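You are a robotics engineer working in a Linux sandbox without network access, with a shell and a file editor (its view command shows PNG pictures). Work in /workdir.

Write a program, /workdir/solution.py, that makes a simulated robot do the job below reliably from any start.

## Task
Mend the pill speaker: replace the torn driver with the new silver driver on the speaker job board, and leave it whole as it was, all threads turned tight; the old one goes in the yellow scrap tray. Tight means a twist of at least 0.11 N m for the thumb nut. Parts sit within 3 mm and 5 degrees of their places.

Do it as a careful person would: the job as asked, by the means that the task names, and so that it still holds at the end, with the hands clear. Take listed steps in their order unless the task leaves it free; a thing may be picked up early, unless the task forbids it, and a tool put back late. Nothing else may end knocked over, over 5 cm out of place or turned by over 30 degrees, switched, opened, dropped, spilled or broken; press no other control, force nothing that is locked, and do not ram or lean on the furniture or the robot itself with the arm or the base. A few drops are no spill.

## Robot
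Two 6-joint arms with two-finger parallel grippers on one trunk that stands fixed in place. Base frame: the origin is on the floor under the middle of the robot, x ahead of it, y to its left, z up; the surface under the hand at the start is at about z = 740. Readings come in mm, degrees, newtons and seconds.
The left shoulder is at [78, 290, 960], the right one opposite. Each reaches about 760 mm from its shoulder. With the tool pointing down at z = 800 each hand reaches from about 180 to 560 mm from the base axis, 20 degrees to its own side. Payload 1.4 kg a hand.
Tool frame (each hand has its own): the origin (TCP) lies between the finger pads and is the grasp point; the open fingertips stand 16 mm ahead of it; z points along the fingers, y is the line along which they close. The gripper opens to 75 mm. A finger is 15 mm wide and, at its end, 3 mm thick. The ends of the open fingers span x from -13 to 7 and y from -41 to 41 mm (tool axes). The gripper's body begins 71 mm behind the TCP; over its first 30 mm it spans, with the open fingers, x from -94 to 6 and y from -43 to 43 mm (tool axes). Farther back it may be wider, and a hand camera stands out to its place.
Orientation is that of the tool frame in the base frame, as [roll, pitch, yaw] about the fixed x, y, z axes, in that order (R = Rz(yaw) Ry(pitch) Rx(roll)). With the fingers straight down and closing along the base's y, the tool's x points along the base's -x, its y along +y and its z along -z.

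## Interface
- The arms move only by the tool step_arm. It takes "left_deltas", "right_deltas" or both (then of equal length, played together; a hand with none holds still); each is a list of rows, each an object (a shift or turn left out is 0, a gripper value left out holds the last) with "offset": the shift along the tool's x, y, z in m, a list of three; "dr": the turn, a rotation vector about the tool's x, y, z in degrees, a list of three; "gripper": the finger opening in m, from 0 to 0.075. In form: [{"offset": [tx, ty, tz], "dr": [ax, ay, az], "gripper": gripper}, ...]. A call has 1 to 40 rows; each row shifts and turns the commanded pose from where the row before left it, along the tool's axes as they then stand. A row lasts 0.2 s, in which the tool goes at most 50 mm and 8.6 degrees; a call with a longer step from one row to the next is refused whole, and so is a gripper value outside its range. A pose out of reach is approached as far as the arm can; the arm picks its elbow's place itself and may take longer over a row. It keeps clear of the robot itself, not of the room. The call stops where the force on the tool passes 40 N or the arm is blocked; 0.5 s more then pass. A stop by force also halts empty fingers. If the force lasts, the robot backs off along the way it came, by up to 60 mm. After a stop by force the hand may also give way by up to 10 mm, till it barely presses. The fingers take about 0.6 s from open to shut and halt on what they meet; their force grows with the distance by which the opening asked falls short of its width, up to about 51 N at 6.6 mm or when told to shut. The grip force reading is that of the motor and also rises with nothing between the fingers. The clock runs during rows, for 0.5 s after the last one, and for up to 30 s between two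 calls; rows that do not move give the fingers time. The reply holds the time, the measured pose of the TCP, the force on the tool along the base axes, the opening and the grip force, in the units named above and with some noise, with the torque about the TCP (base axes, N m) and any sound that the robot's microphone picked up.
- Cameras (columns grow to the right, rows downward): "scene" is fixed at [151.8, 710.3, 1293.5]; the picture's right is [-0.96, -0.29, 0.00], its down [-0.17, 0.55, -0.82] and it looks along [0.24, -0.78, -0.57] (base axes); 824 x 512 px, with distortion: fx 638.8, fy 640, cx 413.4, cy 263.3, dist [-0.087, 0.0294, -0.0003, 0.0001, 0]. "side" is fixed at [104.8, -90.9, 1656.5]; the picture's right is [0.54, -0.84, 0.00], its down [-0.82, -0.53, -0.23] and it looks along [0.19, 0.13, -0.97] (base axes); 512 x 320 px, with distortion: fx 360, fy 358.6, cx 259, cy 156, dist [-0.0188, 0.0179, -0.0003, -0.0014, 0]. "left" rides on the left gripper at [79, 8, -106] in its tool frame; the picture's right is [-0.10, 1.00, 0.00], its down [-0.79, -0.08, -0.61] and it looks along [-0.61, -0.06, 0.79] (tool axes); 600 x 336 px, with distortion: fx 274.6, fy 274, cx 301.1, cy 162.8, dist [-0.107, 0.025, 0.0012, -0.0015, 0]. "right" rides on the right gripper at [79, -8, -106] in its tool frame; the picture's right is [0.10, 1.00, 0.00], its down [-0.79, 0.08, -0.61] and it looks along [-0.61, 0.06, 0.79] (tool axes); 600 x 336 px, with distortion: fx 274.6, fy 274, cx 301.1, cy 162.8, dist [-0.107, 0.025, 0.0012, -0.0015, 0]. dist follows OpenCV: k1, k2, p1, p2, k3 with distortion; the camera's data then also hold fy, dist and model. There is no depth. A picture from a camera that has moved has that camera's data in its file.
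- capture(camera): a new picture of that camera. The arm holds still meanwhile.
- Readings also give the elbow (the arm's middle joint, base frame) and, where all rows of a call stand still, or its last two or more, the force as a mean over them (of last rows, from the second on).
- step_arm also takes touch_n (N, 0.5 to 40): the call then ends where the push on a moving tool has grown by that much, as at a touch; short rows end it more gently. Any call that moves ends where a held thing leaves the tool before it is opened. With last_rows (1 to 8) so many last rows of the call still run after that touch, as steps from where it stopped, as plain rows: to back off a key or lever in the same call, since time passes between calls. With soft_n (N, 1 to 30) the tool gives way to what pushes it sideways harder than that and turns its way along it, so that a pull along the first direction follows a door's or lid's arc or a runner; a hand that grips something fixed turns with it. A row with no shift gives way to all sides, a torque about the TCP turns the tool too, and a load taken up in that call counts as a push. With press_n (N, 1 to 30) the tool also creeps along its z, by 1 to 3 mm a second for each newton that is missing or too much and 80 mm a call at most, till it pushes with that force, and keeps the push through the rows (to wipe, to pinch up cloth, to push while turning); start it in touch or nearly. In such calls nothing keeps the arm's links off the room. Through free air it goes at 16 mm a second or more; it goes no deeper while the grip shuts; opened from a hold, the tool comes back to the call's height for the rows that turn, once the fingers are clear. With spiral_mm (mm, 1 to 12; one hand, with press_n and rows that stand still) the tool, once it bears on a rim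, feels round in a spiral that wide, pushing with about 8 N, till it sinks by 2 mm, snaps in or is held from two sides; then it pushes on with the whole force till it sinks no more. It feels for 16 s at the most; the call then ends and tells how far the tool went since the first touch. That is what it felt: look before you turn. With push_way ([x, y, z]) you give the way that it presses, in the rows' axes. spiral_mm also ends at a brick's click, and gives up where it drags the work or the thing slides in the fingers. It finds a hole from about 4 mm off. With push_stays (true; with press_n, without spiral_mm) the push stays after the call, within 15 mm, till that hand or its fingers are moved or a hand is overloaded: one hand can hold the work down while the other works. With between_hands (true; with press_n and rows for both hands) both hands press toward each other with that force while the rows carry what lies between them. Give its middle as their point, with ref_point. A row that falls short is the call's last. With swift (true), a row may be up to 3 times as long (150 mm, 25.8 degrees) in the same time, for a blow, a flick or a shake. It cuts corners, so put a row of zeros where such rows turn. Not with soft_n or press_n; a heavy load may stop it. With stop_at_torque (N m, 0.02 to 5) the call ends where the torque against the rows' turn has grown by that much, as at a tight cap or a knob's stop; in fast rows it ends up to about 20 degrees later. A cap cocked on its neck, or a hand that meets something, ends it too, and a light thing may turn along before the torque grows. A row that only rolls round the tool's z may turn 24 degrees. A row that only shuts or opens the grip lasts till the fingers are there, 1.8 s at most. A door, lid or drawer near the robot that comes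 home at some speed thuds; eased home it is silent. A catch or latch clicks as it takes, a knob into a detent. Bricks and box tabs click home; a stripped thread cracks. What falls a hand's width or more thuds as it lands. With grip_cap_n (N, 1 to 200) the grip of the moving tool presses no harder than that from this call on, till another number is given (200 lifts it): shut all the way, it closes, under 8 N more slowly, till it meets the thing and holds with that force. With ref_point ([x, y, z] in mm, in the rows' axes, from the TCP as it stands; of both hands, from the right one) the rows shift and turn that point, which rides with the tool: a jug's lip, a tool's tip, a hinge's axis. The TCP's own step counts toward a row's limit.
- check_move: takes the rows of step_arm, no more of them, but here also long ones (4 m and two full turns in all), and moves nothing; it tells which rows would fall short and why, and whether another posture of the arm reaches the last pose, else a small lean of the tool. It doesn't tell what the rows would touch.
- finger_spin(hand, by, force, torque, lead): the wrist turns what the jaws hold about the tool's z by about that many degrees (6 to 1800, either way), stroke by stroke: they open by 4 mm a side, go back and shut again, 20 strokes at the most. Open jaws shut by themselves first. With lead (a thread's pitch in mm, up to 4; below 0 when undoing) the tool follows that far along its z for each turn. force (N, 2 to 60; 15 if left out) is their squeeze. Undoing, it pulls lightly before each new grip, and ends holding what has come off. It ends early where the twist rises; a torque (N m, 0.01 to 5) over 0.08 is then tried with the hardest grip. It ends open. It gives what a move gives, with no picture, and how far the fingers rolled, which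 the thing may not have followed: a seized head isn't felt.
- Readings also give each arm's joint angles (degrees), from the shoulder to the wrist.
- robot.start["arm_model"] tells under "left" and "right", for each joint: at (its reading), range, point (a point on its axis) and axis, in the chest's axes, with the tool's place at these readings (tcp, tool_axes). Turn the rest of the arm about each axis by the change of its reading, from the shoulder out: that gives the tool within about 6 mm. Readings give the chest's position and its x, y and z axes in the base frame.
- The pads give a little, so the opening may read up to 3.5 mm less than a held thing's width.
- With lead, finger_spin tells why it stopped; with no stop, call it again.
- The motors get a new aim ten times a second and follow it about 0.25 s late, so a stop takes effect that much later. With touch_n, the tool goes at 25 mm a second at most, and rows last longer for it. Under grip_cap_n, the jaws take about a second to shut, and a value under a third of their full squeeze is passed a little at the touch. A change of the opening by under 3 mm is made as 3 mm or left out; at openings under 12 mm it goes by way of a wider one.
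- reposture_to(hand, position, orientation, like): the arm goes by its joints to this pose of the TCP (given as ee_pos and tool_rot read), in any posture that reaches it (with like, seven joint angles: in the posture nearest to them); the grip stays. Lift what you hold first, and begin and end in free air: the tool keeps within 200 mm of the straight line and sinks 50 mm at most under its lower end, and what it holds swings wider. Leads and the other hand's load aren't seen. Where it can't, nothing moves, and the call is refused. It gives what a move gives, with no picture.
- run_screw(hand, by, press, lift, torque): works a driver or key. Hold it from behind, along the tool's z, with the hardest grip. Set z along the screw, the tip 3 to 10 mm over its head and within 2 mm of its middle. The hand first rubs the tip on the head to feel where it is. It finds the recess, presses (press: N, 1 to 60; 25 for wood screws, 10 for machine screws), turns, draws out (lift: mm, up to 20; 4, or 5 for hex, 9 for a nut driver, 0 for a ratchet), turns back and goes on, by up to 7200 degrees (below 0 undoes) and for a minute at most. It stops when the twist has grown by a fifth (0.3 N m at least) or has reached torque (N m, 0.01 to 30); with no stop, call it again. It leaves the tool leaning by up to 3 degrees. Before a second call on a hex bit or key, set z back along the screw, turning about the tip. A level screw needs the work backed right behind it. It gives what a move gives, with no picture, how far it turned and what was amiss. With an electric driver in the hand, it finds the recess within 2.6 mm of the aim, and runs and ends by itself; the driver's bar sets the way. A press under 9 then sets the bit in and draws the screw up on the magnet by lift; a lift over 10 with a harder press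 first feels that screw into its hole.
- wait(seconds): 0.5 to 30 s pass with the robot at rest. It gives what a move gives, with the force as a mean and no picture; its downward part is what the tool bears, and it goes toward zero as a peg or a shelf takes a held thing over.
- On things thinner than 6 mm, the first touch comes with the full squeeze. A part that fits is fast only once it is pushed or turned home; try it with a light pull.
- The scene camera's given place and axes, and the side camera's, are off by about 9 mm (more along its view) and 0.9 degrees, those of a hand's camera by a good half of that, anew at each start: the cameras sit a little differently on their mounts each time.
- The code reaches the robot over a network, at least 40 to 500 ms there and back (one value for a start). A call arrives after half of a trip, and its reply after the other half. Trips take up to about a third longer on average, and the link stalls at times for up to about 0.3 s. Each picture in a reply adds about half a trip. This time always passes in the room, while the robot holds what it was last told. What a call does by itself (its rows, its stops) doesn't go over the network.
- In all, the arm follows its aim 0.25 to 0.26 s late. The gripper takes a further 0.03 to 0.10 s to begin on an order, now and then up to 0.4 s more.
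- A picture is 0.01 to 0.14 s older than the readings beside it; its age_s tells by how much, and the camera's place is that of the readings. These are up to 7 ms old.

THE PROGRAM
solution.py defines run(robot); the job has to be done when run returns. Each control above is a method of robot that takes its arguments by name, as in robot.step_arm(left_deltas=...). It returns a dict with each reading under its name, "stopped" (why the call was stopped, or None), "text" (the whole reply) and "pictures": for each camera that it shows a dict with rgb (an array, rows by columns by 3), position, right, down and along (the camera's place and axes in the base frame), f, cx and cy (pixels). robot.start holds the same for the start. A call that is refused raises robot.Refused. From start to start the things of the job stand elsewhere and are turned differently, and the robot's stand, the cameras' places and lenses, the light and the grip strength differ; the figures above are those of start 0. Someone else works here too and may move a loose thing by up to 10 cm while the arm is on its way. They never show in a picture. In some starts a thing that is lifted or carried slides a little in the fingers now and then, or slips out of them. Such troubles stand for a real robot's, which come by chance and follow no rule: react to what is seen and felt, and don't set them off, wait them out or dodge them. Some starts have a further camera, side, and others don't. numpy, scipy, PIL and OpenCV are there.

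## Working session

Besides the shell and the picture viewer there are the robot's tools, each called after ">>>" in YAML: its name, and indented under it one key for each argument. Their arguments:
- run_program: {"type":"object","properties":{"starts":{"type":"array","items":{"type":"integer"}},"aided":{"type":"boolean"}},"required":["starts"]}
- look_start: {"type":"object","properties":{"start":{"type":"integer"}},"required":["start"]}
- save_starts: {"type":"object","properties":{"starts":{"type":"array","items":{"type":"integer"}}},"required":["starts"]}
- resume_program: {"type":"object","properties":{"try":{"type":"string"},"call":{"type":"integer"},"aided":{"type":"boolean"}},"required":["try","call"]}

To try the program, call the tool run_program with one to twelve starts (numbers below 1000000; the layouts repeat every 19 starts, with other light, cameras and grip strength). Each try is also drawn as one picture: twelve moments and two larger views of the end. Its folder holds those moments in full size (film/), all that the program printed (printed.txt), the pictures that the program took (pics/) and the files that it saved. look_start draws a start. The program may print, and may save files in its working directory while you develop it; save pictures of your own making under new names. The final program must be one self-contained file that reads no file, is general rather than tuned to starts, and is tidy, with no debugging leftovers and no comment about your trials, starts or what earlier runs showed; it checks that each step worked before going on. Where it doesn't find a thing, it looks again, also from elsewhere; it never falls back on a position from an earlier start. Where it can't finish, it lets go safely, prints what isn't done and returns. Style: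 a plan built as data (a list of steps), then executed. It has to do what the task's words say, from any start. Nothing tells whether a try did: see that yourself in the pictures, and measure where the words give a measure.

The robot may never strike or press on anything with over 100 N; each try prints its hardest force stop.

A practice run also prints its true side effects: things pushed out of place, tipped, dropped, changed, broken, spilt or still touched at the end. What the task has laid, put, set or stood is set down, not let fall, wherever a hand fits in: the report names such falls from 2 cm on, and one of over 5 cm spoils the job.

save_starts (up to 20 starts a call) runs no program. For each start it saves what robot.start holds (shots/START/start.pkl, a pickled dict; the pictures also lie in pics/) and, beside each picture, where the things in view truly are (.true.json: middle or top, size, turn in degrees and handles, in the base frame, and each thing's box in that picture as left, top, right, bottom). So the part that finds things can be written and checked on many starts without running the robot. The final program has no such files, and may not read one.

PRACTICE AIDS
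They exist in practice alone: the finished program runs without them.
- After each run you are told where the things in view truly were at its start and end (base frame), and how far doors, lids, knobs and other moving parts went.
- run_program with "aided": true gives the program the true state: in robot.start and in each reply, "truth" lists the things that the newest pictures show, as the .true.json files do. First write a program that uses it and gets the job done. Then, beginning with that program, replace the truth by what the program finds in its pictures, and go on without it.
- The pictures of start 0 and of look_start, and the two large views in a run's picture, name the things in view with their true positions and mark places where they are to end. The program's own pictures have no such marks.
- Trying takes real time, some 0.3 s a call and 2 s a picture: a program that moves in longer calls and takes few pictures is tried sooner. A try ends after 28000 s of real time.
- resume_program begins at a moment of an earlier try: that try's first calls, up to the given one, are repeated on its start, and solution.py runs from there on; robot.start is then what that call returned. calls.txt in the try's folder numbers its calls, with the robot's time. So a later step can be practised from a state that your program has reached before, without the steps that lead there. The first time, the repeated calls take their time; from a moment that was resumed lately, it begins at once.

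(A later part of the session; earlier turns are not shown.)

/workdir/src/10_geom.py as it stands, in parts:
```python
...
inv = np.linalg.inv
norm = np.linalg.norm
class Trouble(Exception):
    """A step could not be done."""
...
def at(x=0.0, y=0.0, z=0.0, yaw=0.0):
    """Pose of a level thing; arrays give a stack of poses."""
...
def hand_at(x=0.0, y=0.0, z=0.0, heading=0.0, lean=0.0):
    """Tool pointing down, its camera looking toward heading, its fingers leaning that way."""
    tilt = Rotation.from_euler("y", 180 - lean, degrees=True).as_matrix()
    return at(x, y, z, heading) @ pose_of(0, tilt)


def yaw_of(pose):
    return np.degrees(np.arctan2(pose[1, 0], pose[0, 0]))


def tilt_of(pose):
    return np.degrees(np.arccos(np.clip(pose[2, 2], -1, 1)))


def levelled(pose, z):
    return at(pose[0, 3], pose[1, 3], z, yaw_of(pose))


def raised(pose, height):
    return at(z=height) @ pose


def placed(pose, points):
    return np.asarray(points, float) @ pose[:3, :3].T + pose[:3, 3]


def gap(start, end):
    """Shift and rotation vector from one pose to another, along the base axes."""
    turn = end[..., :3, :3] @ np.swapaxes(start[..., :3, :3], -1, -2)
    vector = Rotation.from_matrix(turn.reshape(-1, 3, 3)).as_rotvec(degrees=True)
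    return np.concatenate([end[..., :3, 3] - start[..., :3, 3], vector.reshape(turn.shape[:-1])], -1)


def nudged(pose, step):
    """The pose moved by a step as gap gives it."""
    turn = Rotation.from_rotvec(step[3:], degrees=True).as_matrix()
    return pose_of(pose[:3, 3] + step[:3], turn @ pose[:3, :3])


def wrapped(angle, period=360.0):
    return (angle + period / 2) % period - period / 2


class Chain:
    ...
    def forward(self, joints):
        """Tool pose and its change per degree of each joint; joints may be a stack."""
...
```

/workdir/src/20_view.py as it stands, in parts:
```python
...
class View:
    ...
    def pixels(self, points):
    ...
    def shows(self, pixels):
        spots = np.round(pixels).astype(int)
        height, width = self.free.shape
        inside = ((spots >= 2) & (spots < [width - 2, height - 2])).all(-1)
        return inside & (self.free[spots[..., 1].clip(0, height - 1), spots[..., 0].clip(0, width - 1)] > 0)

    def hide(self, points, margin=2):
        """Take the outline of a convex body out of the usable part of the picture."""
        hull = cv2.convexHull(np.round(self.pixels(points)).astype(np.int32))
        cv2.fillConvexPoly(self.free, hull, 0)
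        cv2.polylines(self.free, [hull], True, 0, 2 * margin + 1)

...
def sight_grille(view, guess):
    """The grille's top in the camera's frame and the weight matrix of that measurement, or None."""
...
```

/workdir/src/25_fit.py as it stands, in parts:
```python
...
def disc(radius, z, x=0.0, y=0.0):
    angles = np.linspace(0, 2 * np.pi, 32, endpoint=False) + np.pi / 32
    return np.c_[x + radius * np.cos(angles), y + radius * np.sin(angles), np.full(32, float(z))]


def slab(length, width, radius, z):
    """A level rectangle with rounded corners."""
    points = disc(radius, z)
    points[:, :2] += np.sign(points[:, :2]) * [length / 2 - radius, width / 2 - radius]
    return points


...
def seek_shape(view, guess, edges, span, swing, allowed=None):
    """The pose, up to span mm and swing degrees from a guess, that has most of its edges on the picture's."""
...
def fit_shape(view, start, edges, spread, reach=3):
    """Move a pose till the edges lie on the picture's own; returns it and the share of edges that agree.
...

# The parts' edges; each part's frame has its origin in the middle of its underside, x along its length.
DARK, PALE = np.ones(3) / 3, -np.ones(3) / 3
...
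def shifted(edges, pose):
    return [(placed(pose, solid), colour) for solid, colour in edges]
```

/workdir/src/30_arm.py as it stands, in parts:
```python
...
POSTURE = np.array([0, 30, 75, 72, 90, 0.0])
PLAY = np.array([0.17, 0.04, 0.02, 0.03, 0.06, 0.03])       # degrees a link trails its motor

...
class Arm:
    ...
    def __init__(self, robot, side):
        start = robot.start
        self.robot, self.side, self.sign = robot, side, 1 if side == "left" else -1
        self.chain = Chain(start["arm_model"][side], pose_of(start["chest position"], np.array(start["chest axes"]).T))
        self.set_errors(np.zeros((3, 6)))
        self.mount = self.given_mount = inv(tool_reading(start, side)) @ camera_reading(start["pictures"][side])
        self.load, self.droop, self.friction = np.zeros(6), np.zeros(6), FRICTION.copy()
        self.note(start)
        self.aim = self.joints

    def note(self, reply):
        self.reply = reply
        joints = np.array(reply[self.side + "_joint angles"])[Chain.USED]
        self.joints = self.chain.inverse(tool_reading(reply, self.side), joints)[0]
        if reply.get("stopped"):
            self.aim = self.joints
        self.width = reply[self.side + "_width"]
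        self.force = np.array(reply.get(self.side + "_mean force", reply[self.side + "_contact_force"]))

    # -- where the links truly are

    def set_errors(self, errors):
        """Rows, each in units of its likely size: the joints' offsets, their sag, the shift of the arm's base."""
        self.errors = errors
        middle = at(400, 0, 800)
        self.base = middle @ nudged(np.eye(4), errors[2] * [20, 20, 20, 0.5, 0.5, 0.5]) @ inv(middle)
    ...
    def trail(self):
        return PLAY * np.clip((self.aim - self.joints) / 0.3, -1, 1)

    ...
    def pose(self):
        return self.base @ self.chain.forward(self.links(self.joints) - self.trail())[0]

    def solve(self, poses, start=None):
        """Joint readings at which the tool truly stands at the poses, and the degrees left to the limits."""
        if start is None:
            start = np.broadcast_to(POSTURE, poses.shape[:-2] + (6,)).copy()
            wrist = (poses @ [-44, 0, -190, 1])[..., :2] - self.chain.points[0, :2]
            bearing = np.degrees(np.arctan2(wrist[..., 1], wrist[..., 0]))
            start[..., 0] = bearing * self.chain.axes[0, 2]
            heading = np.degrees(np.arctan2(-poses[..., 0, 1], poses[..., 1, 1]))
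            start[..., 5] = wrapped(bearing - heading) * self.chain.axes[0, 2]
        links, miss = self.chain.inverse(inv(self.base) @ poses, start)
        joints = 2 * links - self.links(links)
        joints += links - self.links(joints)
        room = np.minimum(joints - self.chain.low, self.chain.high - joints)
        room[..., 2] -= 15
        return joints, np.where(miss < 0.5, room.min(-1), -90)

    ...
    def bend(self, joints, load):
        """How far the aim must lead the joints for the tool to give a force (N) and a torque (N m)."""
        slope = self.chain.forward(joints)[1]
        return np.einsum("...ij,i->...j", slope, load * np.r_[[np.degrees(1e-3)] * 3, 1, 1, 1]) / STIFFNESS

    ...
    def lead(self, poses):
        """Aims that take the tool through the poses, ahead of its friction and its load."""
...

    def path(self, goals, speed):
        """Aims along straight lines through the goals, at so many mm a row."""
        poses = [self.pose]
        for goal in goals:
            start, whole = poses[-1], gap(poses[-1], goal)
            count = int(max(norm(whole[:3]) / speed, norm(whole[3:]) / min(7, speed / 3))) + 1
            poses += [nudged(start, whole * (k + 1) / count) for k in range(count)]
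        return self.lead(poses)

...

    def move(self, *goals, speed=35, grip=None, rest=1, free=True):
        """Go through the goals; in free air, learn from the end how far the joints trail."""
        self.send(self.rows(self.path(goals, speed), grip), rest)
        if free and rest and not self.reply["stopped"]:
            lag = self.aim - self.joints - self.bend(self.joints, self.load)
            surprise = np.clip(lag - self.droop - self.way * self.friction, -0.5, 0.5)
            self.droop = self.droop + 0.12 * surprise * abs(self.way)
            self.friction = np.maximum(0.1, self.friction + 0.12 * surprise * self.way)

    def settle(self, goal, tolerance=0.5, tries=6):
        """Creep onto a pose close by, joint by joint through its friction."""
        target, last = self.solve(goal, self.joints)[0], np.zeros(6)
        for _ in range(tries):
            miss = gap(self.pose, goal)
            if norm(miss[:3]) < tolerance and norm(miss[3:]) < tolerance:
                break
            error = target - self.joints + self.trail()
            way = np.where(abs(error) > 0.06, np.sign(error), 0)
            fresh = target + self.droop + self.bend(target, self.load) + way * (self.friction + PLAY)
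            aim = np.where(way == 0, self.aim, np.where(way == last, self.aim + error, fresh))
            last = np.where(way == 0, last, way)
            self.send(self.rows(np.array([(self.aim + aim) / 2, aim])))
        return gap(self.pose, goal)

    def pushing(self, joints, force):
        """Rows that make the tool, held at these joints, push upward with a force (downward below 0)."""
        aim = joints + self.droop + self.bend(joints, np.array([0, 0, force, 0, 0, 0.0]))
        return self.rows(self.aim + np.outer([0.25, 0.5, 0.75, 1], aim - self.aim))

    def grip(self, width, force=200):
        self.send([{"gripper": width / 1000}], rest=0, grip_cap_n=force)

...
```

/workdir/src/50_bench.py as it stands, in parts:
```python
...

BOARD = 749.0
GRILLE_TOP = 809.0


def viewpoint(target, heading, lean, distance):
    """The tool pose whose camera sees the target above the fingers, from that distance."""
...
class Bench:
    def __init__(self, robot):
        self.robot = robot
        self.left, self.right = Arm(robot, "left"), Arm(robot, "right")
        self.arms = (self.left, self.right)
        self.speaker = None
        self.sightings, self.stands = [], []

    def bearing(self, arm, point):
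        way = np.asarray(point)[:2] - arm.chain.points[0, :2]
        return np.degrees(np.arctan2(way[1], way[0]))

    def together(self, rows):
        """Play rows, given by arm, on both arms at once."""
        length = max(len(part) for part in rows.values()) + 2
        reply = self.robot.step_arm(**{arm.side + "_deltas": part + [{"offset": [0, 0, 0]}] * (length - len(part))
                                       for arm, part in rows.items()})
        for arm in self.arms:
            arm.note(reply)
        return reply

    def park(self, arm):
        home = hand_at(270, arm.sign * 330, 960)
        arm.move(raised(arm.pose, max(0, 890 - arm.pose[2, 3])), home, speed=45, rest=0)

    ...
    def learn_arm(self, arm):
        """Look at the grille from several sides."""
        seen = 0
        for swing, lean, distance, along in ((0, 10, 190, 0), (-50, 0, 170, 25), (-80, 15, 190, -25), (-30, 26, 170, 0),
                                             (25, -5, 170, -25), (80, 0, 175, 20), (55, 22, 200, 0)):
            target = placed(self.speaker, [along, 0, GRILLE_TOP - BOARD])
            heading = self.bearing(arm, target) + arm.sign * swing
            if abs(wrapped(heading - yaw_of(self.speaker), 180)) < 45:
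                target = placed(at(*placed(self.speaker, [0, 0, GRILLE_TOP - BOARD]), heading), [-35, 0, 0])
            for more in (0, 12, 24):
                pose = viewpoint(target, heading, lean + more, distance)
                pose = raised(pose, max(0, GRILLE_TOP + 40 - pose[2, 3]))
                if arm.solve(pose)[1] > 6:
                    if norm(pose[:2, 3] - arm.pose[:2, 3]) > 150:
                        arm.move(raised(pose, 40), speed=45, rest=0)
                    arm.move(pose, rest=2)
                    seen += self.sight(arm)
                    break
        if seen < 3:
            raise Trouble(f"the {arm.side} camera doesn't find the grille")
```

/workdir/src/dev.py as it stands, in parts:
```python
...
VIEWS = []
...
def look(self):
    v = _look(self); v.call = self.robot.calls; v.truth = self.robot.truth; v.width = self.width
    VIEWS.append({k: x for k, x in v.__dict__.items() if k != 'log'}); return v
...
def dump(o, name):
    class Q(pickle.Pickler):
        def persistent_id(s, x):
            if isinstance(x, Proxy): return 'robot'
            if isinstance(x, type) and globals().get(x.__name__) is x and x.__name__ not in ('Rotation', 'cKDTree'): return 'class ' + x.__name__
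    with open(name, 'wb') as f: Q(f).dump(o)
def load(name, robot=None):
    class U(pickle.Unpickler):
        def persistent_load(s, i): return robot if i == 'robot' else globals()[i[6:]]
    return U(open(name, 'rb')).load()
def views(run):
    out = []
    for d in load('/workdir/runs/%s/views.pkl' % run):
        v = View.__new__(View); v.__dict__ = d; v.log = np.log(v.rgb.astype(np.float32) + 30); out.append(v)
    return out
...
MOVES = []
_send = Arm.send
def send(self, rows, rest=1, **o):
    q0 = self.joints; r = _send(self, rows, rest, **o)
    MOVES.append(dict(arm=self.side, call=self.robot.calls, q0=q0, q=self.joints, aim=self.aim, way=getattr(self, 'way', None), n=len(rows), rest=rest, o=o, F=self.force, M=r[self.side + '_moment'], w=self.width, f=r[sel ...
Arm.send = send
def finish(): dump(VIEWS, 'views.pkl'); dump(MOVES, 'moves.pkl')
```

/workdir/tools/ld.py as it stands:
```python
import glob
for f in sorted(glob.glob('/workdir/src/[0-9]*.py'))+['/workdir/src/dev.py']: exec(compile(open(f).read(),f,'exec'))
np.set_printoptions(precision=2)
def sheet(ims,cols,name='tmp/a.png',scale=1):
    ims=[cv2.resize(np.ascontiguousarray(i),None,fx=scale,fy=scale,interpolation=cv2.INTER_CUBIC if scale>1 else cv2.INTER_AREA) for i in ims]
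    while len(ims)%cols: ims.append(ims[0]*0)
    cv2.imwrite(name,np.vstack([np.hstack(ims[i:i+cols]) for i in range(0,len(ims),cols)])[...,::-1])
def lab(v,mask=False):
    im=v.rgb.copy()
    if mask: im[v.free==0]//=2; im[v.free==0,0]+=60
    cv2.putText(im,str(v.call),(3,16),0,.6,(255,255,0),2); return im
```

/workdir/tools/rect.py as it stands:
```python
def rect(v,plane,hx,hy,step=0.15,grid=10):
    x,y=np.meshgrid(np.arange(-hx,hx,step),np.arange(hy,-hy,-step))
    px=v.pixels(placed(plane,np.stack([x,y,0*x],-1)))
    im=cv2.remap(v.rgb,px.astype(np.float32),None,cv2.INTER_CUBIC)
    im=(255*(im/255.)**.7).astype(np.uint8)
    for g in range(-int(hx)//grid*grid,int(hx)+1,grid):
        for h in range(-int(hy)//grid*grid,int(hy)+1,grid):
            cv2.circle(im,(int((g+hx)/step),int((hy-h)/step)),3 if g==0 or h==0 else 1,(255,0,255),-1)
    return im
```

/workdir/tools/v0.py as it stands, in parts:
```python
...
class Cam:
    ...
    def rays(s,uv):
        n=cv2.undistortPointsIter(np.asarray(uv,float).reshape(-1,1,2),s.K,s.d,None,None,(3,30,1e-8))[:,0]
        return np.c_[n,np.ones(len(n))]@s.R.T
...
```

View /workdir/tmp/a.png

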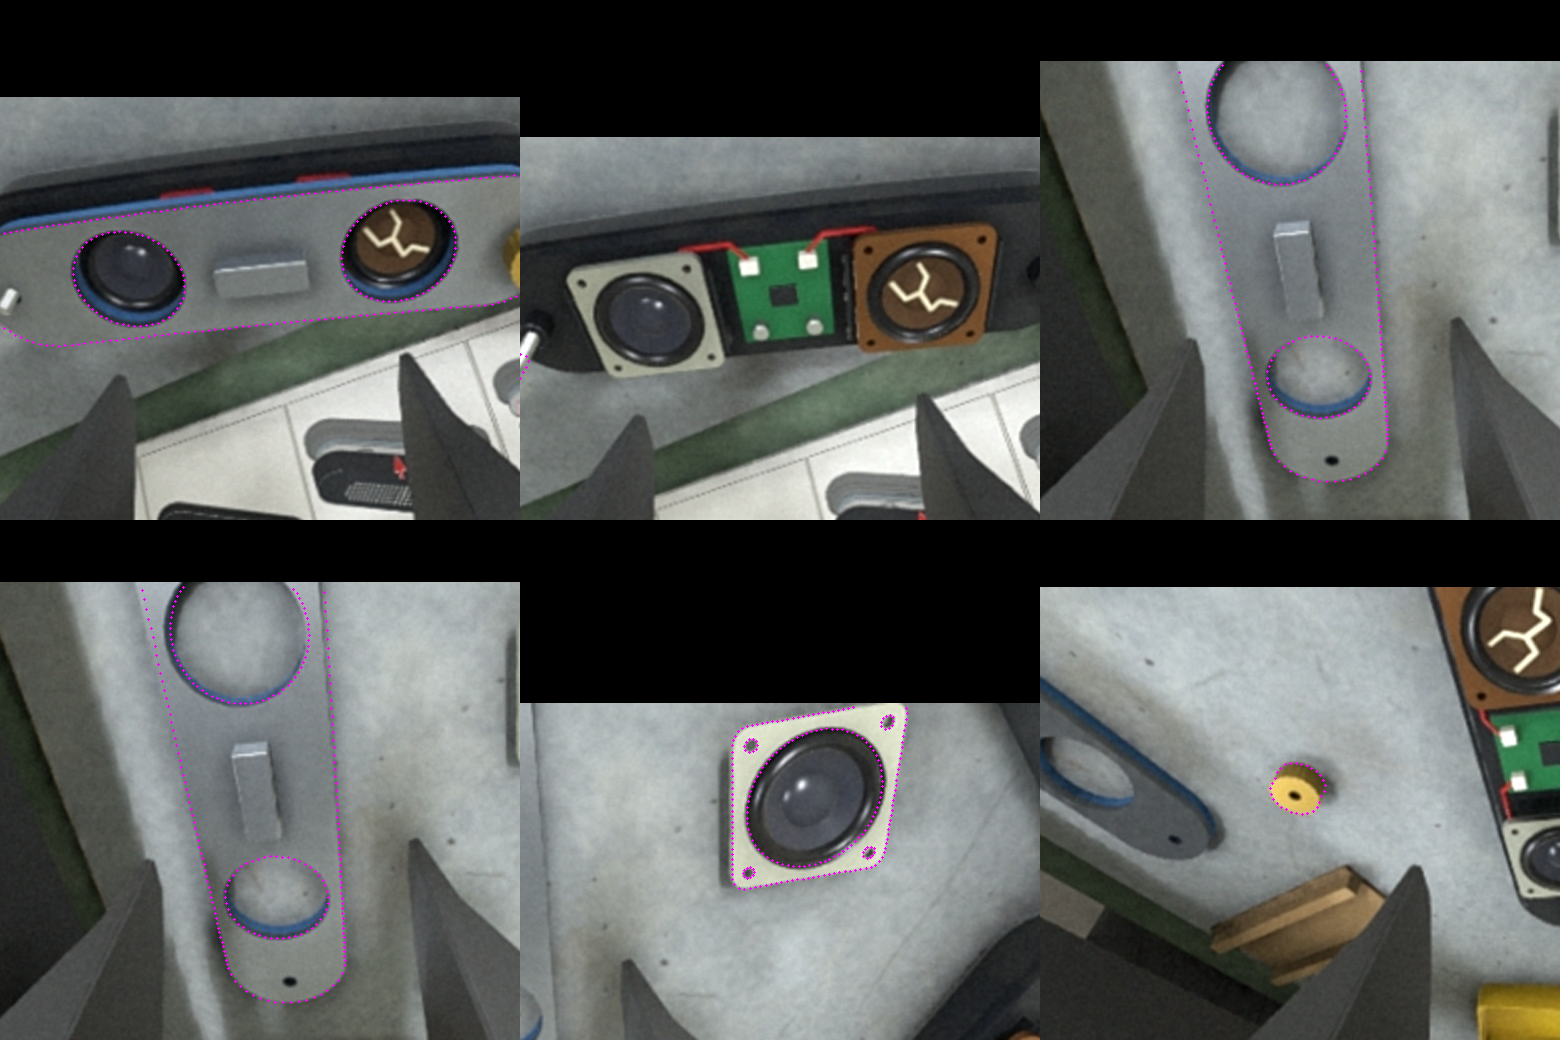

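```bash
cd /workdir; cat > tools/tri.py <<'EOF'
def tri(name,vl,S,origin,edges,span=4,least=.3,fitfirst=None):
    A=np.zeros((3,3)); B=np.zeros(3); rays=[]; sizes=[]
    for v in vl:
        g=S@at(*origin)
        if not v.shows(v.pixels(g[:3,3])): continue
        p,sc=seek_shape(v,g,edges,span,0); p,a=fit_shape(v,p,edges,[3,3,.01,.01,.01,1],2)
        if a<least: continue
        c=v.pose[:3,3]; d=p[:3,3]-c; d/=norm(d); M=np.eye(3)-np.outer(d,d); A+=M; B+=M@c; rays.append((c,M,v.call))
    if len(rays)<2: print(name,'few'); return
    X=np.linalg.solve(A,B); print(name,placed(inv(S),X),[(k,round(float(norm(M@(X-c))),1)) for c,M,k in rays],'sd',np.sqrt(np.diag(inv(A)))[2].round(1))
    return X
EOF
python - <<'EOF'
exec(open('tools/ld.py').read()); exec(open('tools/tri.py').read())
vs={v.call:v for v in views('019_start0')}
S=at(419.3,105.3,749,69.5)@at(0,1.3)
vl=[vs[c] for c in (256,258,260,262)]
for sx in (-1,1):
    tri('flange',vl,S,(sx*48,0,35),shifted(DRIVER_EDGES[1:],at(z=-23)))
    tri('ring',vl,S,(sx*48,0,35),shifted(DRIVER_EDGES[:1],at(z=-23)))
    tri('stud',vl,S,(sx*93,0,55),[(np.vstack([disc(2.5,-18),disc(2.5,-1.2),disc(1.4,0)]),PALE)],least=.2)
tri('pcb',vl,S,(0,0,26),shifted(BOARD_EDGES,at(z=-26)))
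vl=[vs[c] for c in (231,233,235,237,239)]
for sx in (-1,1): tri('hole',vl,S,(sx*48,0,45),[(disc(19.8,0),None)])
vl=[vs[c] for c in (251,254,260,262,264,268)]
tri('loose',vl,at(327,261,749,7),(0,0,23),shifted(DRIVER_EDGES[1:],at(z=-23)),8)
vl=[vs[c] for c in (229,233,235,239,258,260,264)]
tri('nut',vl,at(303,125,749,7),(0,0,0),NUT_EDGES,8)
EOF
```

```text
flange [-48.17   0.4   35.14] [(256, 0.3), (258, 0.9), (260, 0.4), (262, 0.4)] sd 1.1
ring [-47.91   0.48  35.65] [(256, 0.2), (258, 0.8), (260, 0.5), (262, 0.4)] sd 1.1
stud few
flange [47.52  0.44 35.12] [(256, 0.2), (258, 0.8), (260, 0.5), (262, 0.4)] sd 1.2
ring [47.84  0.52 35.19] [(256, 0.2), (258, 1.5), (260, 0.8), (262, 0.8)] sd 1.2
stud [92.39  0.63 54.08] [(256, 0.0), (260, 0.3), (262, 0.3)] sd 1.3
pcb [-0.32  0.53 27.32] [(256, 0.4), (258, 0.8), (260, 0.8), (262, 0.4)] sd 1.2
hole [-48.39  -0.88  45.06] [(231, 0.7), (233, 0.6), (235, 0.2), (237, 0.3), (239, 0.2)] sd 1.2
hole [46.53 -0.61 45.31] [(231, 0.9), (233, 0.4), (235, 0.3), (237, 0.2), (239, 0.2)] sd 1.4
loose [ 1.9  -0.6  22.81] [(251, 1.1), (254, 1.1), (260, 0.2), (268, 0.4)] sd 0.8
nut [-0.59  1.23 -0.87] [(229, 0.2), (233, 0.8), (235, 0.1), (239, 0.3), (258, 0.4), (260, 1.1), (264, 0.3)] sd 0.9
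```

```bash
cd /workdir
python - <<'EOF'
p='/workdir/src/25_fit.py'; s=open(p).read()
s=s[:s.index("# The parts' edges")].rstrip()+"\n"; open(p,'w').write(s)
p='/workdir/src/30_arm.py'; s=open(p).read()
s=s.replace("""        self.note(start)
        self.aim = self.joints
""","""        self.other, self.part, self.unsure = None, None, False
        self.note(start)
        self.aim = self.joints
""")
s=s.replace("""        if reply.get("stopped"):
            self.aim = self.joints
""","""        if reply.get("stopped"):
            self.aim, self.unsure = self.joints, True
""")
s=s.replace("""        self.force = np.array(reply.get(self.side + "_mean force", reply[self.side + "_contact_force"]))
""","""        self.force = np.array(reply.get(self.side + "_mean force", reply[self.side + "_contact_force"]))

    def call(self, control, **arguments):
        reply = control(**arguments)
        self.note(reply)
        self.other.note(reply)
        return reply
""")
old=s[s.index("    def path(self, goals, speed):"):s.index("    def move(self")]
new='''    def bearing(self, point):
        way = np.asarray(point)[..., :2] - self.chain.points[0, :2]
        return np.degrees(np.arctan2(way[..., 1], way[..., 0]))

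    def line(self, start, end, speed):
        """Poses after start up to end, so many mm apart, turning the way that the wrist can."""
        first, last = (self.bearing(pose[:3, 3]) + wrapped(heading_of(pose) - self.bearing(pose[:3, 3]))
                       for pose in (start, end))
        rest = gap(start, nudged(end, np.r_[0, 0, 0, 0, 0, first - last]))
        count = int(max(norm(rest[:3]) / speed, (norm(rest[3:]) + abs(last - first)) / min(7, speed / 3))) + 1
        return [nudged(nudged(start, rest * share), np.r_[0, 0, 0, 0, 0, (last - first) * share])
                for share in np.arange(1, count + 1) / count]

    def path(self, goals, speed):
        poses = [self.pose]
        for goal in goals:
            poses += self.line(poses[-1], goal, speed)
        return self.lead(poses)

    def send(self, rows, rest=1, **options):
        rows = rows + [STILL] * rest
        for first in range(0, len(rows), 40):
            reply = self.call(self.robot.step_arm, **{self.side + "_deltas": rows[first:first + 40]}, **options)
            if reply["stopped"]:
                if "stop_at_torque" in options and "torque" in reply["stopped"]:
                    return True
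                raise Trouble(f"the {self.side} arm {reply['stopped'].split(';')[0]}")
        return False

    def reset(self):
        """Tell the arm to stand where it is, so that its aim is known again."""
        pose = self.chain.forward(self.joints)[0]
        joints = self.joints
        self.call(self.robot.reposture_to, hand=self.side, position=pose[:3, 3].tolist(),
                  orientation=Rotation.from_matrix(pose[:3, :3]).as_euler("xyz", degrees=True).tolist(),
                  like=np.insert(joints, 2, 0).tolist())
        self.aim, self.unsure = joints, False

'''
s=s.replace(old,new)
s=s.replace("""        if free and rest and not self.reply["stopped"]:""","""        if free and rest:""")
old=s[s.index("    def settle(self"):s.index("    def pushing(self")]
new='''    def approach(self, goal, tolerance):
        """Come down onto a pose, with every joint running in, and again with a trim till it is met."""
        target, above = self.solve(np.array([goal, raised(goal, 12)]))[0]
        way = np.where(target - above < -0.2, -1, 1)
        run = way * np.maximum(abs(target - above), [0.6, 0.6, 0.6, 1, 1, 1])
        middle, ahead, trim = target + self.droop + self.bend(target, self.load), way * (self.friction + PLAY), 0
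        for attempt in range(6):
            back = middle - run - ahead
            self.send(self.rows(np.array([(self.aim + back) / 2, back, back]
                                         + [middle + ahead + trim - run * share for share in (0.75, 0.5, 0.25, 0)])))
            miss = gap(goal, self.pose)
            if max(norm(miss[:2]), abs(miss[2]) / 3, 1.5 * norm(miss[3:])) < tolerance * (1 + attempt / 8):
                break
            trim = trim + (1 if attempt == 0 else 0.6) * (target - self.joints + self.trail())

    def onward(self, drop, speed=3):
        """Go on straight down, keeping each joint's lead."""
        start = self.pose
        joints = self.solve(np.array([start] + self.line(start, raised(start, -drop), speed)))[0]
        self.send(self.rows(self.aim + joints[1:] - joints[0]))

'''
s=s.replace(old,new)
s=s.replace("PLAY = np.array(","STILL = {\"offset\": [0, 0, 0]}\nPLAY = np.array(")
old=s[s.index("            wrist = (poses @"):s.index("        links, miss =")]
new='''            bearing = self.bearing(poses @ [-44, 0, -190, 1])
            start[..., 0] = bearing * self.chain.axes[0, 2]
            start[..., 5] = wrapped(bearing - heading_of(poses)) * self.chain.axes[0, 2]
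'''
s=s.replace(old,new)
open(p,'w').write(s)
p='/workdir/src/10_geom.py'; s=open(p).read()
s=s.replace('''def tilt_of(pose):''','''def heading_of(tool):
    return np.degrees(np.arctan2(-tool[..., 0, 1], tool[..., 1, 1]))


def tilt_of(pose):''')
open(p,'w').write(s)
p='/workdir/src/50_bench.py'; s=open(p).read()
s=s.replace('''BOARD = 749.0
GRILLE_TOP = 809.0


''','')
old=s[s.index("    def bearing(self, arm"):s.index("    def park(")]
new='''    def together(self, rows):
        """Play rows, given by arm, on both arms at once."""
        length = max(len(part) for part in rows.values()) + 2
        reply = self.left.call(self.robot.step_arm, **{arm.side + "_deltas": part + [STILL] * (length - len(part))
                                                       for arm, part in rows.items()})
        if reply["stopped"]:
            raise Trouble(f"the arms {reply['stopped'].split(';')[0]}")

'''
s=s.replace(old,new).replace("self.bearing(arm, target)","arm.bearing(target)").replace("        self.speaker = None\n","        self.left.other, self.right.other = self.right, self.left\n        self.speaker = None\n")
open(p,'w').write(s)
EOF
cat > src/40_parts.py <<'EOF'


# ---------------------------------------------------------------- the parts
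# A part's frame has its origin in the middle of its underside, and x along its length.

BOARD = 749.0
GRILLE_TOP = BOARD + 60
STUD_X, DRIVER_X, STUD_TOP = 92.8, 47.8, 54.7
DARK, PALE = np.ones(3) / 3, -np.ones(3) / 3
BRASS, BLUE, GREEN = np.array([-0.6, -0.2, 0.8]), np.array([1, 0, -1.0]), np.array([1, -1, 0.0])

NUT_EDGES = [(np.vstack([disc(10.2, 0), disc(10.2, 10)]), BRASS)]
DRIVER_EDGES = [(np.vstack([disc(19, 23), disc(18.3, 24.3), disc(16.7, 25)]), DARK), (slab(46, 46, 4.5, 23), None)] + [
    (disc(1.7, 23, x, y), DARK) for x in (-18, 18) for y in (-18, 18)]
GASKET_EDGES = [(np.vstack([slab(212, 50, 25, 0), slab(212, 50, 25, 5)]), BLUE)] + [
    (disc(19.8, 5, x), None) for x in (DRIVER_X, -DRIVER_X)]
PLATE_EDGES = [(slab(212, 50, 25, 4), None)] + [(disc(19.8, 4, x), None) for x in (DRIVER_X, -DRIVER_X)]
CIRCUIT_EDGES = [(slab(34, 38.5, 0.5, 27.3), GREEN)]


def shifted(edges, pose):
    return [(placed(pose, solid), colour) for solid, colour in edges]


def stud_edges(low):
    return [(np.vstack([disc(2.5, low, x), disc(2.5, STUD_TOP - 1.2, x), disc(1.4, STUD_TOP, x)]), PALE)
            for x in (STUD_X, -STUD_X)]


class Part:
    """A thing of the job: its shape, how it is gripped, and where it is now."""

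    def __init__(self, name, size, edges, across, tips, headings, seat=None, entry=0, force=30, weight=0.0):
        self.name, self.size, self.edges = name, size, edges
        self.across, self.tips, self.headings = across, tips, headings      # grip: width, fingertips' height, ways
        self.force, self.weight = force, weight
        self.seat, self.entry = seat, entry     # its place in the housing, and the height at which it is free of it
        self.seated = seat is not None
        self.pose = self.held = self.spot = None

    def grasp(self, heading, lean=0):
        return hand_at(0, 0, self.tips + 16, heading, lean)

    def hull(self):
        length, width, height = self.size
        radius = width / 2 if length > 2 * width or width < 30 else 4
        return np.vstack([slab(length, width, radius, 0), slab(length, width, radius, height)])


def make_parts():
    along, any_way = (0, 180), tuple(range(0, 360, 30))
    square = (0, 90, 180, 270)
    parts = [
        Part("speaker", (230, 58, 60), None, 58, 3, along, force=60, weight=6),
        Part("grille", (230, 58, 38), None, 58, 12, along, at(z=22), 8, force=60, weight=1),
        Part("left nut", (20.4, 20.4, 10), NUT_EDGES, 20, 0, any_way, at(STUD_X, 0, 45), 10),
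        Part("right nut", (20.4, 20.4, 10), NUT_EDGES, 20, 0, any_way, at(-STUD_X, 0, 45), 10),
        Part("plate", (212, 50, 13), PLATE_EDGES, 30, 5, (90, 270), at(z=40.7), 14, weight=0.5),
        Part("gasket", (212, 50, 5), GASKET_EDGES, 50, -0.5, along, at(z=35.7), 19),
        Part("good driver", (46, 46, 25), DRIVER_EDGES, 46, 16, square, at(-DRIVER_X, 0, 12.6), 16),
        Part("torn driver", (46, 46, 25), DRIVER_EDGES, 46, 16, square, at(DRIVER_X, 0, 12.6), 16, weight=0.5),
        Part("new driver", (46, 46, 25), DRIVER_EDGES, 46, 16, square, None, 16, weight=0.5)]
    return {part.name: part for part in parts}
EOF
cat > src/60_skills.py <<'EOF'


# ---------------------------------------------------------------- handling

SWEEP = np.cumsum([0, 8, 16] + [22] * 8 + [16, 10, 5, 2.0])
SWEEP = SWEEP / SWEEP[-1]
HALF_STROKE = 115


class Hands(Bench):
    def __init__(self, robot):
        super().__init__(robot)
        self.parts = make_parts()

    def where(self, part):
        if part.held is not None:
            return next(arm for arm in self.arms if arm.part is part).pose @ part.held
        if part.name == "speaker":
            return self.speaker
        return self.speaker @ part.seat if part.seated else part.pose

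    # -- seeing

    def speaker_edges(self):
        """What shows of the open speaker, with the parts that are in it now."""
        inside = {name: shifted(part.edges, part.seat) for name, part in self.parts.items() if part.seated and part.edges}
        if "plate" in inside:
            return inside["plate"]
        if "gasket" in inside:
            return inside["gasket"] + stud_edges(41)
        return sum(inside.values(), CIRCUIT_EDGES + stud_edges(37))

    def match(self, view, part, guess, spread=(3, 3, 1.5, 0.4, 0.4, 1.5), span=12, swing=5):
        """The part's pose in a picture, close to a guess, or None."""
        if part.name == "grille" or part.name == "speaker" and self.parts["grille"].seated:
            top = at(z=part.size[2])
            found = sight_grille(view, guess @ top)
            if found is None:
                return None
            pose = view.pose @ found[0] @ inv(top)
            return pose @ at(yaw=180) if abs(wrapped(yaw_of(pose) - yaw_of(guess))) > 90 else pose
        edges = part.edges or self.speaker_edges()
        pose, score = seek_shape(view, guess, edges, span, 0 if "nut" in part.name else swing)
        pose, agree = fit_shape(view, pose, edges, spread)
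        LOG(view, part.name, guess, pose, edges, score, agree)
        return pose if agree > 0.4 else None

    def see(self, view, part):
        """Take the part's place from a picture; returns how far it is from where it was thought to be."""
        before = self.where(part)
        pose = self.match(view, part, before)
        if pose is None:
            raise Trouble(f"the {part.name} isn't where it was")
        if part.name == "speaker":
            self.speaker = pose
        else:
            part.pose = pose
        return norm(gap(before, pose)[:2])

    def see_held(self, arm):
        """Measure how the hand holds its part; returns the picture, with that part masked out."""
        view, part = arm.look(), arm.part
        about = np.where(abs(part.held[1, :2]) > 0.7, 4, 0.7)
        spread = (3, 3, 0.5, 0.3, 0.3, 0.01) if "nut" in part.name else (3, 3, 2, *about, 1.5)
        pose = self.match(view, part, view.tool @ part.held, spread)
        if pose is None:
            raise Trouble(f"the {part.name} has moved in the fingers")
        part.held = inv(view.tool) @ pose
        view.hide(placed(pose, part.hull()), 4)
        return view

    # -- moving

    def floor(self, points):
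        """The height of whatever stands at or near the points."""
        height = np.full(points.shape[:-1], BOARD + 18)
        for part in self.parts.values():
            pose = None if part.held is not None or part.seated else self.where(part)
            if pose is not None:
                length, width, tall = part.size
                local = abs(placed(inv(pose), points)[..., :2]) - [length / 2, width / 2]
                height = np.where(norm(local.clip(0), axis=-1) < 22, np.maximum(height, BOARD + tall), height)
        return height

    def travel(self, arm, goal, grip=None):
        """Go to a pose over all that is in the way; what is carried stays as low as it can."""
        speed, margin = (45, 30) if arm.part is None else (20, 12)
        body = np.array([[0, -42, 16], [0, 0, 16], [0, 42, 16], [105, 0, -95], [-94, 0, -71.0]])
        if arm.part is not None:
            length, width, _ = arm.part.size
            under = [[x, y, 0] for x in np.linspace(-length / 2, length / 2, 7) for y in (-width / 2, width / 2)]
            body = np.vstack([body, placed(arm.part.held, under)])
        poses = [arm.pose] + arm.line(arm.pose, goal, speed)
        points = np.array([placed(pose, body) for pose in poses])
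        lifts = ndi.maximum_filter1d((self.floor(points) + margin - points[..., 2]).max(1).clip(0), 3)
        arm.move(*[raised(pose, lift) for pose, lift in zip(poses, lifts)], goal, speed=speed * 1.2, grip=grip)
        if arm.unsure:
            arm.reset()
            arm.move(goal, speed=speed)

    def close_on(self, arm, part):
        """Shut the fingers on a part and measure how they hold it."""
        pose = self.where(part)
        arm.grip(0, part.force)
        if not -3.5 < arm.width - part.across < 2:
            raise Trouble(f"the fingers missed the {part.name}")
        part.held = inv(arm.pose) @ pose
        part.held[1, 3] = -part.held[1, 2] * (part.tips + 16)
        if "nut" in part.name and not part.seated:
            part.held[2, 3] = 16
        arm.part, part.seated = part, False
        self.see_held(arm)

    def pick(self, arm, part, grasp):
        """Look at a part, grip it and lift it free."""
        for _ in range(3):
            self.travel(arm, raised(self.where(part) @ grasp, 40), grip=min(75, part.across + 22))
            if self.see(arm.look(), self.parts["speaker"] if part.seated else part) < 6:
                break
        goal, lift = self.where(part) @ grasp, part.entry + 8 if part.seated else 12
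        arm.approach(raised(goal, 18), 1.5)
        arm.onward(arm.pose[2, 3] - goal[2, 3] + (6 if part.tips <= 0 and not part.seated else 0), 5)
        SHOW(arm, 'pick ' + part.name, goal)
        self.close_on(arm, part)
        arm.load[2] = part.weight
        arm.move(raised(arm.pose, lift + 4), speed=4, free=False)

    def let_go(self, arm):
        part = arm.part
        arm.load[:] = 0
        arm.send([{"gripper": min(75, part.across + 10) / 1000}], rest=0)
        arm.part = part.held = None
        arm.move(raised(arm.pose, 20), speed=8, free=False)
        arm.move(raised(arm.pose, 22), speed=15, grip=min(75, part.across + 25))

    def put(self, arm, spot):
        """Set the held part down at a pose."""
        part = arm.part
        self.travel(arm, raised(spot @ inv(part.held), 22))
        self.see_held(arm)
        goal = spot @ inv(part.held)
        arm.move(raised(goal, 8), speed=6)
        arm.load[2] = -1.5
        arm.move(raised(goal, -2), speed=3, free=False)
        SHOW(arm, 'put ' + part.name, goal)
        pose = levelled(self.where(part), spot[2, 3])
        if part.name == "speaker":
            self.speaker = pose
        part.pose = pose
        self.let_go(arm)
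        self.see(arm.look(), part)

    def insert(self, arm, seat, entry):
        """Lower the held part onto a pose in the housing; it is free of the housing entry mm higher."""
        part = arm.part

        def goal():
            return self.speaker @ seat @ inv(part.held)

        for attempt in range(4):
            hover = raised(goal(), max(entry + 8, STUD_TOP + 12 - seat[2, 3]))
            if abs(wrapped(heading_of(hover) - yaw_of(self.speaker), 180)) < 45:
                sides = [hover @ at(-10, side * 62, -10) for side in (1, -1)]
                aside = max(sides, key=lambda pose: arm.solve(pose)[1])
            else:
                aside = hover @ at(-30 - part.size[1] / 2, 0, -10)
            self.travel(arm, aside)
            self.see(self.see_held(arm), self.parts["speaker"])
            arm.move(raised(goal(), hover[2, 3] - goal()[2, 3] + 5), speed=15)
            arm.approach(raised(goal(), entry + 4), 0.5)
            SHOW(arm, 'hover ' + part.name, goal())
            self.see_held(arm)
            arm.onward(arm.pose[2, 3] - goal()[2, 3] + 3)
            SHOW(arm, 'down ' + part.name, goal())
            for radius in (0, 1.2, 2.2, 3.2):
                if arm.pose[2, 3] - goal()[2, 3] < entry / 2:
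                    return
                middle = nudged(goal(), [0, 0, arm.pose[2, 3] - goal()[2, 3], 0, 0, 0])
                arm.load[2] = part.weight - 3
                arm.move(*[nudged(middle, [radius * np.cos(a), radius * np.sin(a), 0, 0, 0, 0])
                           for a in np.linspace(0, 2 * np.pi, 13 if radius else 1)], speed=3, free=False)
                SHOW(arm, 'wiggle %.1f' % radius, goal())
            if arm.pose[2, 3] - goal()[2, 3] < entry / 2:
                return
            arm.load[2] = part.weight
            arm.move(raised(arm.pose, 15), speed=5, free=False)
        raise Trouble(f"the {part.name} doesn't go into its place")

    # -- nuts

    def stroke(self, arm, centre, first, last, grip, shift=np.zeros(3), **options):
        """Set the grip, then turn the hand about an upright axis from one heading to another."""
        shares = np.linspace(0, 1, int(abs(last - first) / 7) + 2) if options else SWEEP
        poses = [hand_at(*(centre + shift * share), first + (last - first) * share) for share in shares]
        rows = [{"gripper": grip / 1000}] + arm.rows(arm.lead(poses)[1:], swift=not options)
        return arm.send(rows, rest=0, **(options or {"swift": True}))

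    def see_nut(self, arm, nut, span=12):
        pose = self.match(arm.look(), nut, nut.pose, (3, 3, 0.01, 0, 0, 0), span)
        if pose is None:
            raise Trouble(f"the {nut.name} isn't on its stud")
        nut.pose = pose
        return pose[:3, 3] + [0, 0, 18]
EOF
cat >> src/dev.py <<'EOF'
FITS = []
def LOG(view, name, guess, pose, edges, score, agree): FITS.append(dict(call=view.call, name=name, guess=guess, pose=pose, edges=edges, score=score, agree=agree, free=np.packbits(view.free)))
def SHOW(arm, tag, goal): print(tag, arm.side[0], 'c%d' % arm.robot.calls, gap(goal, arm.pose), 'F', arm.force, 'w', arm.width)
def finish(): dump(VIEWS, 'views.pkl'); dump(MOVES, 'moves.pkl'); dump(FITS, 'fits.pkl')
EOF
python - <<'EOF'
p='/workdir/src/dev.py'; s=open(p).read()
old=s[s.index("def send(self, rows"):s.index("Arm.send = send")]
new='''def send(self, rows, rest=1, **o):
    q0 = self.joints
    try: return _send(self, rows, rest, **o)
    finally:
        r = self.reply
        MOVES.append(dict(arm=self.side, call=self.robot.calls, q0=q0, q=self.joints, aim=self.aim, way=getattr(self, 'way', None), n=len(rows), rest=rest, o=o, F=self.force, M=r[self.side + '_moment'], w=self.width, f=r[self.side + '_finger_force'], stop=r['stopped'], pose=self.pose, friction=self.friction, droop=self.droop))
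'''
s=s.replace(old,new); open(p,'w').write(s)
EOF
python - <<'EOF'
exec(open('tools/ld.py').read())
b=load('runs/013_start0/prepull.pkl'); L,R=b.arms
print(L.chain.low,L.chain.high); print(L.chain.points)
for x in (250,300,350,400,450,500,530):
  print(x,[ (L.solve(hand_at(60+x,300,z,0))[0][1:4].round().tolist()) for z in (765,810,860,900)])
EOF
```

```text
[-148.  -88.    2.  -88.    2. -118.] [173. 118. 175.  88. 178. 118.]
[[  59.9  300.   919. ]
 [  77.4  290.4  959.9]
 [ 127.   263.2 1217.8]
 [ 344.5  144.  1263.4]
 [ 378.6  125.3 1189.1]
 [ 343.8  144.7 1154.2]]
250 [[28.0, 125.0, 32.0], [20.0, 123.0, 42.0], [14.0, 117.0, 53.0], [11.0, 112.0, 62.0]]
300 [[35.0, 112.0, 38.0], [29.0, 109.0, 46.0], [24.0, 104.0, 57.0], [21.0, 98.0, 65.0]]
350 [[44.0, 96.0, 45.0], [39.0, 93.0, 53.0], [34.0, 88.0, 62.0], [32.0, 82.0, 70.0]]
400 [[53.0, 77.0, 54.0], [49.0, 74.0, 61.0], [46.0, 68.0, 70.0], [45.0, 61.0, 79.0]]
450 [[67.0, 51.0, 67.0], [64.0, 46.0, 74.0], [64.0, 35.0, 86.0], [68.0, 18.0, 98.0]]
500 [[73.0, 38.0, 71.0], [72.0, 32.0, 80.0], [70.0, 25.0, 89.0], [66.0, 25.0, 93.0]]
530 [[75.0, 34.0, 74.0], [73.0, 29.0, 82.0], [70.0, 25.0, 88.0], [66.0, 25.0, 92.0]]
```

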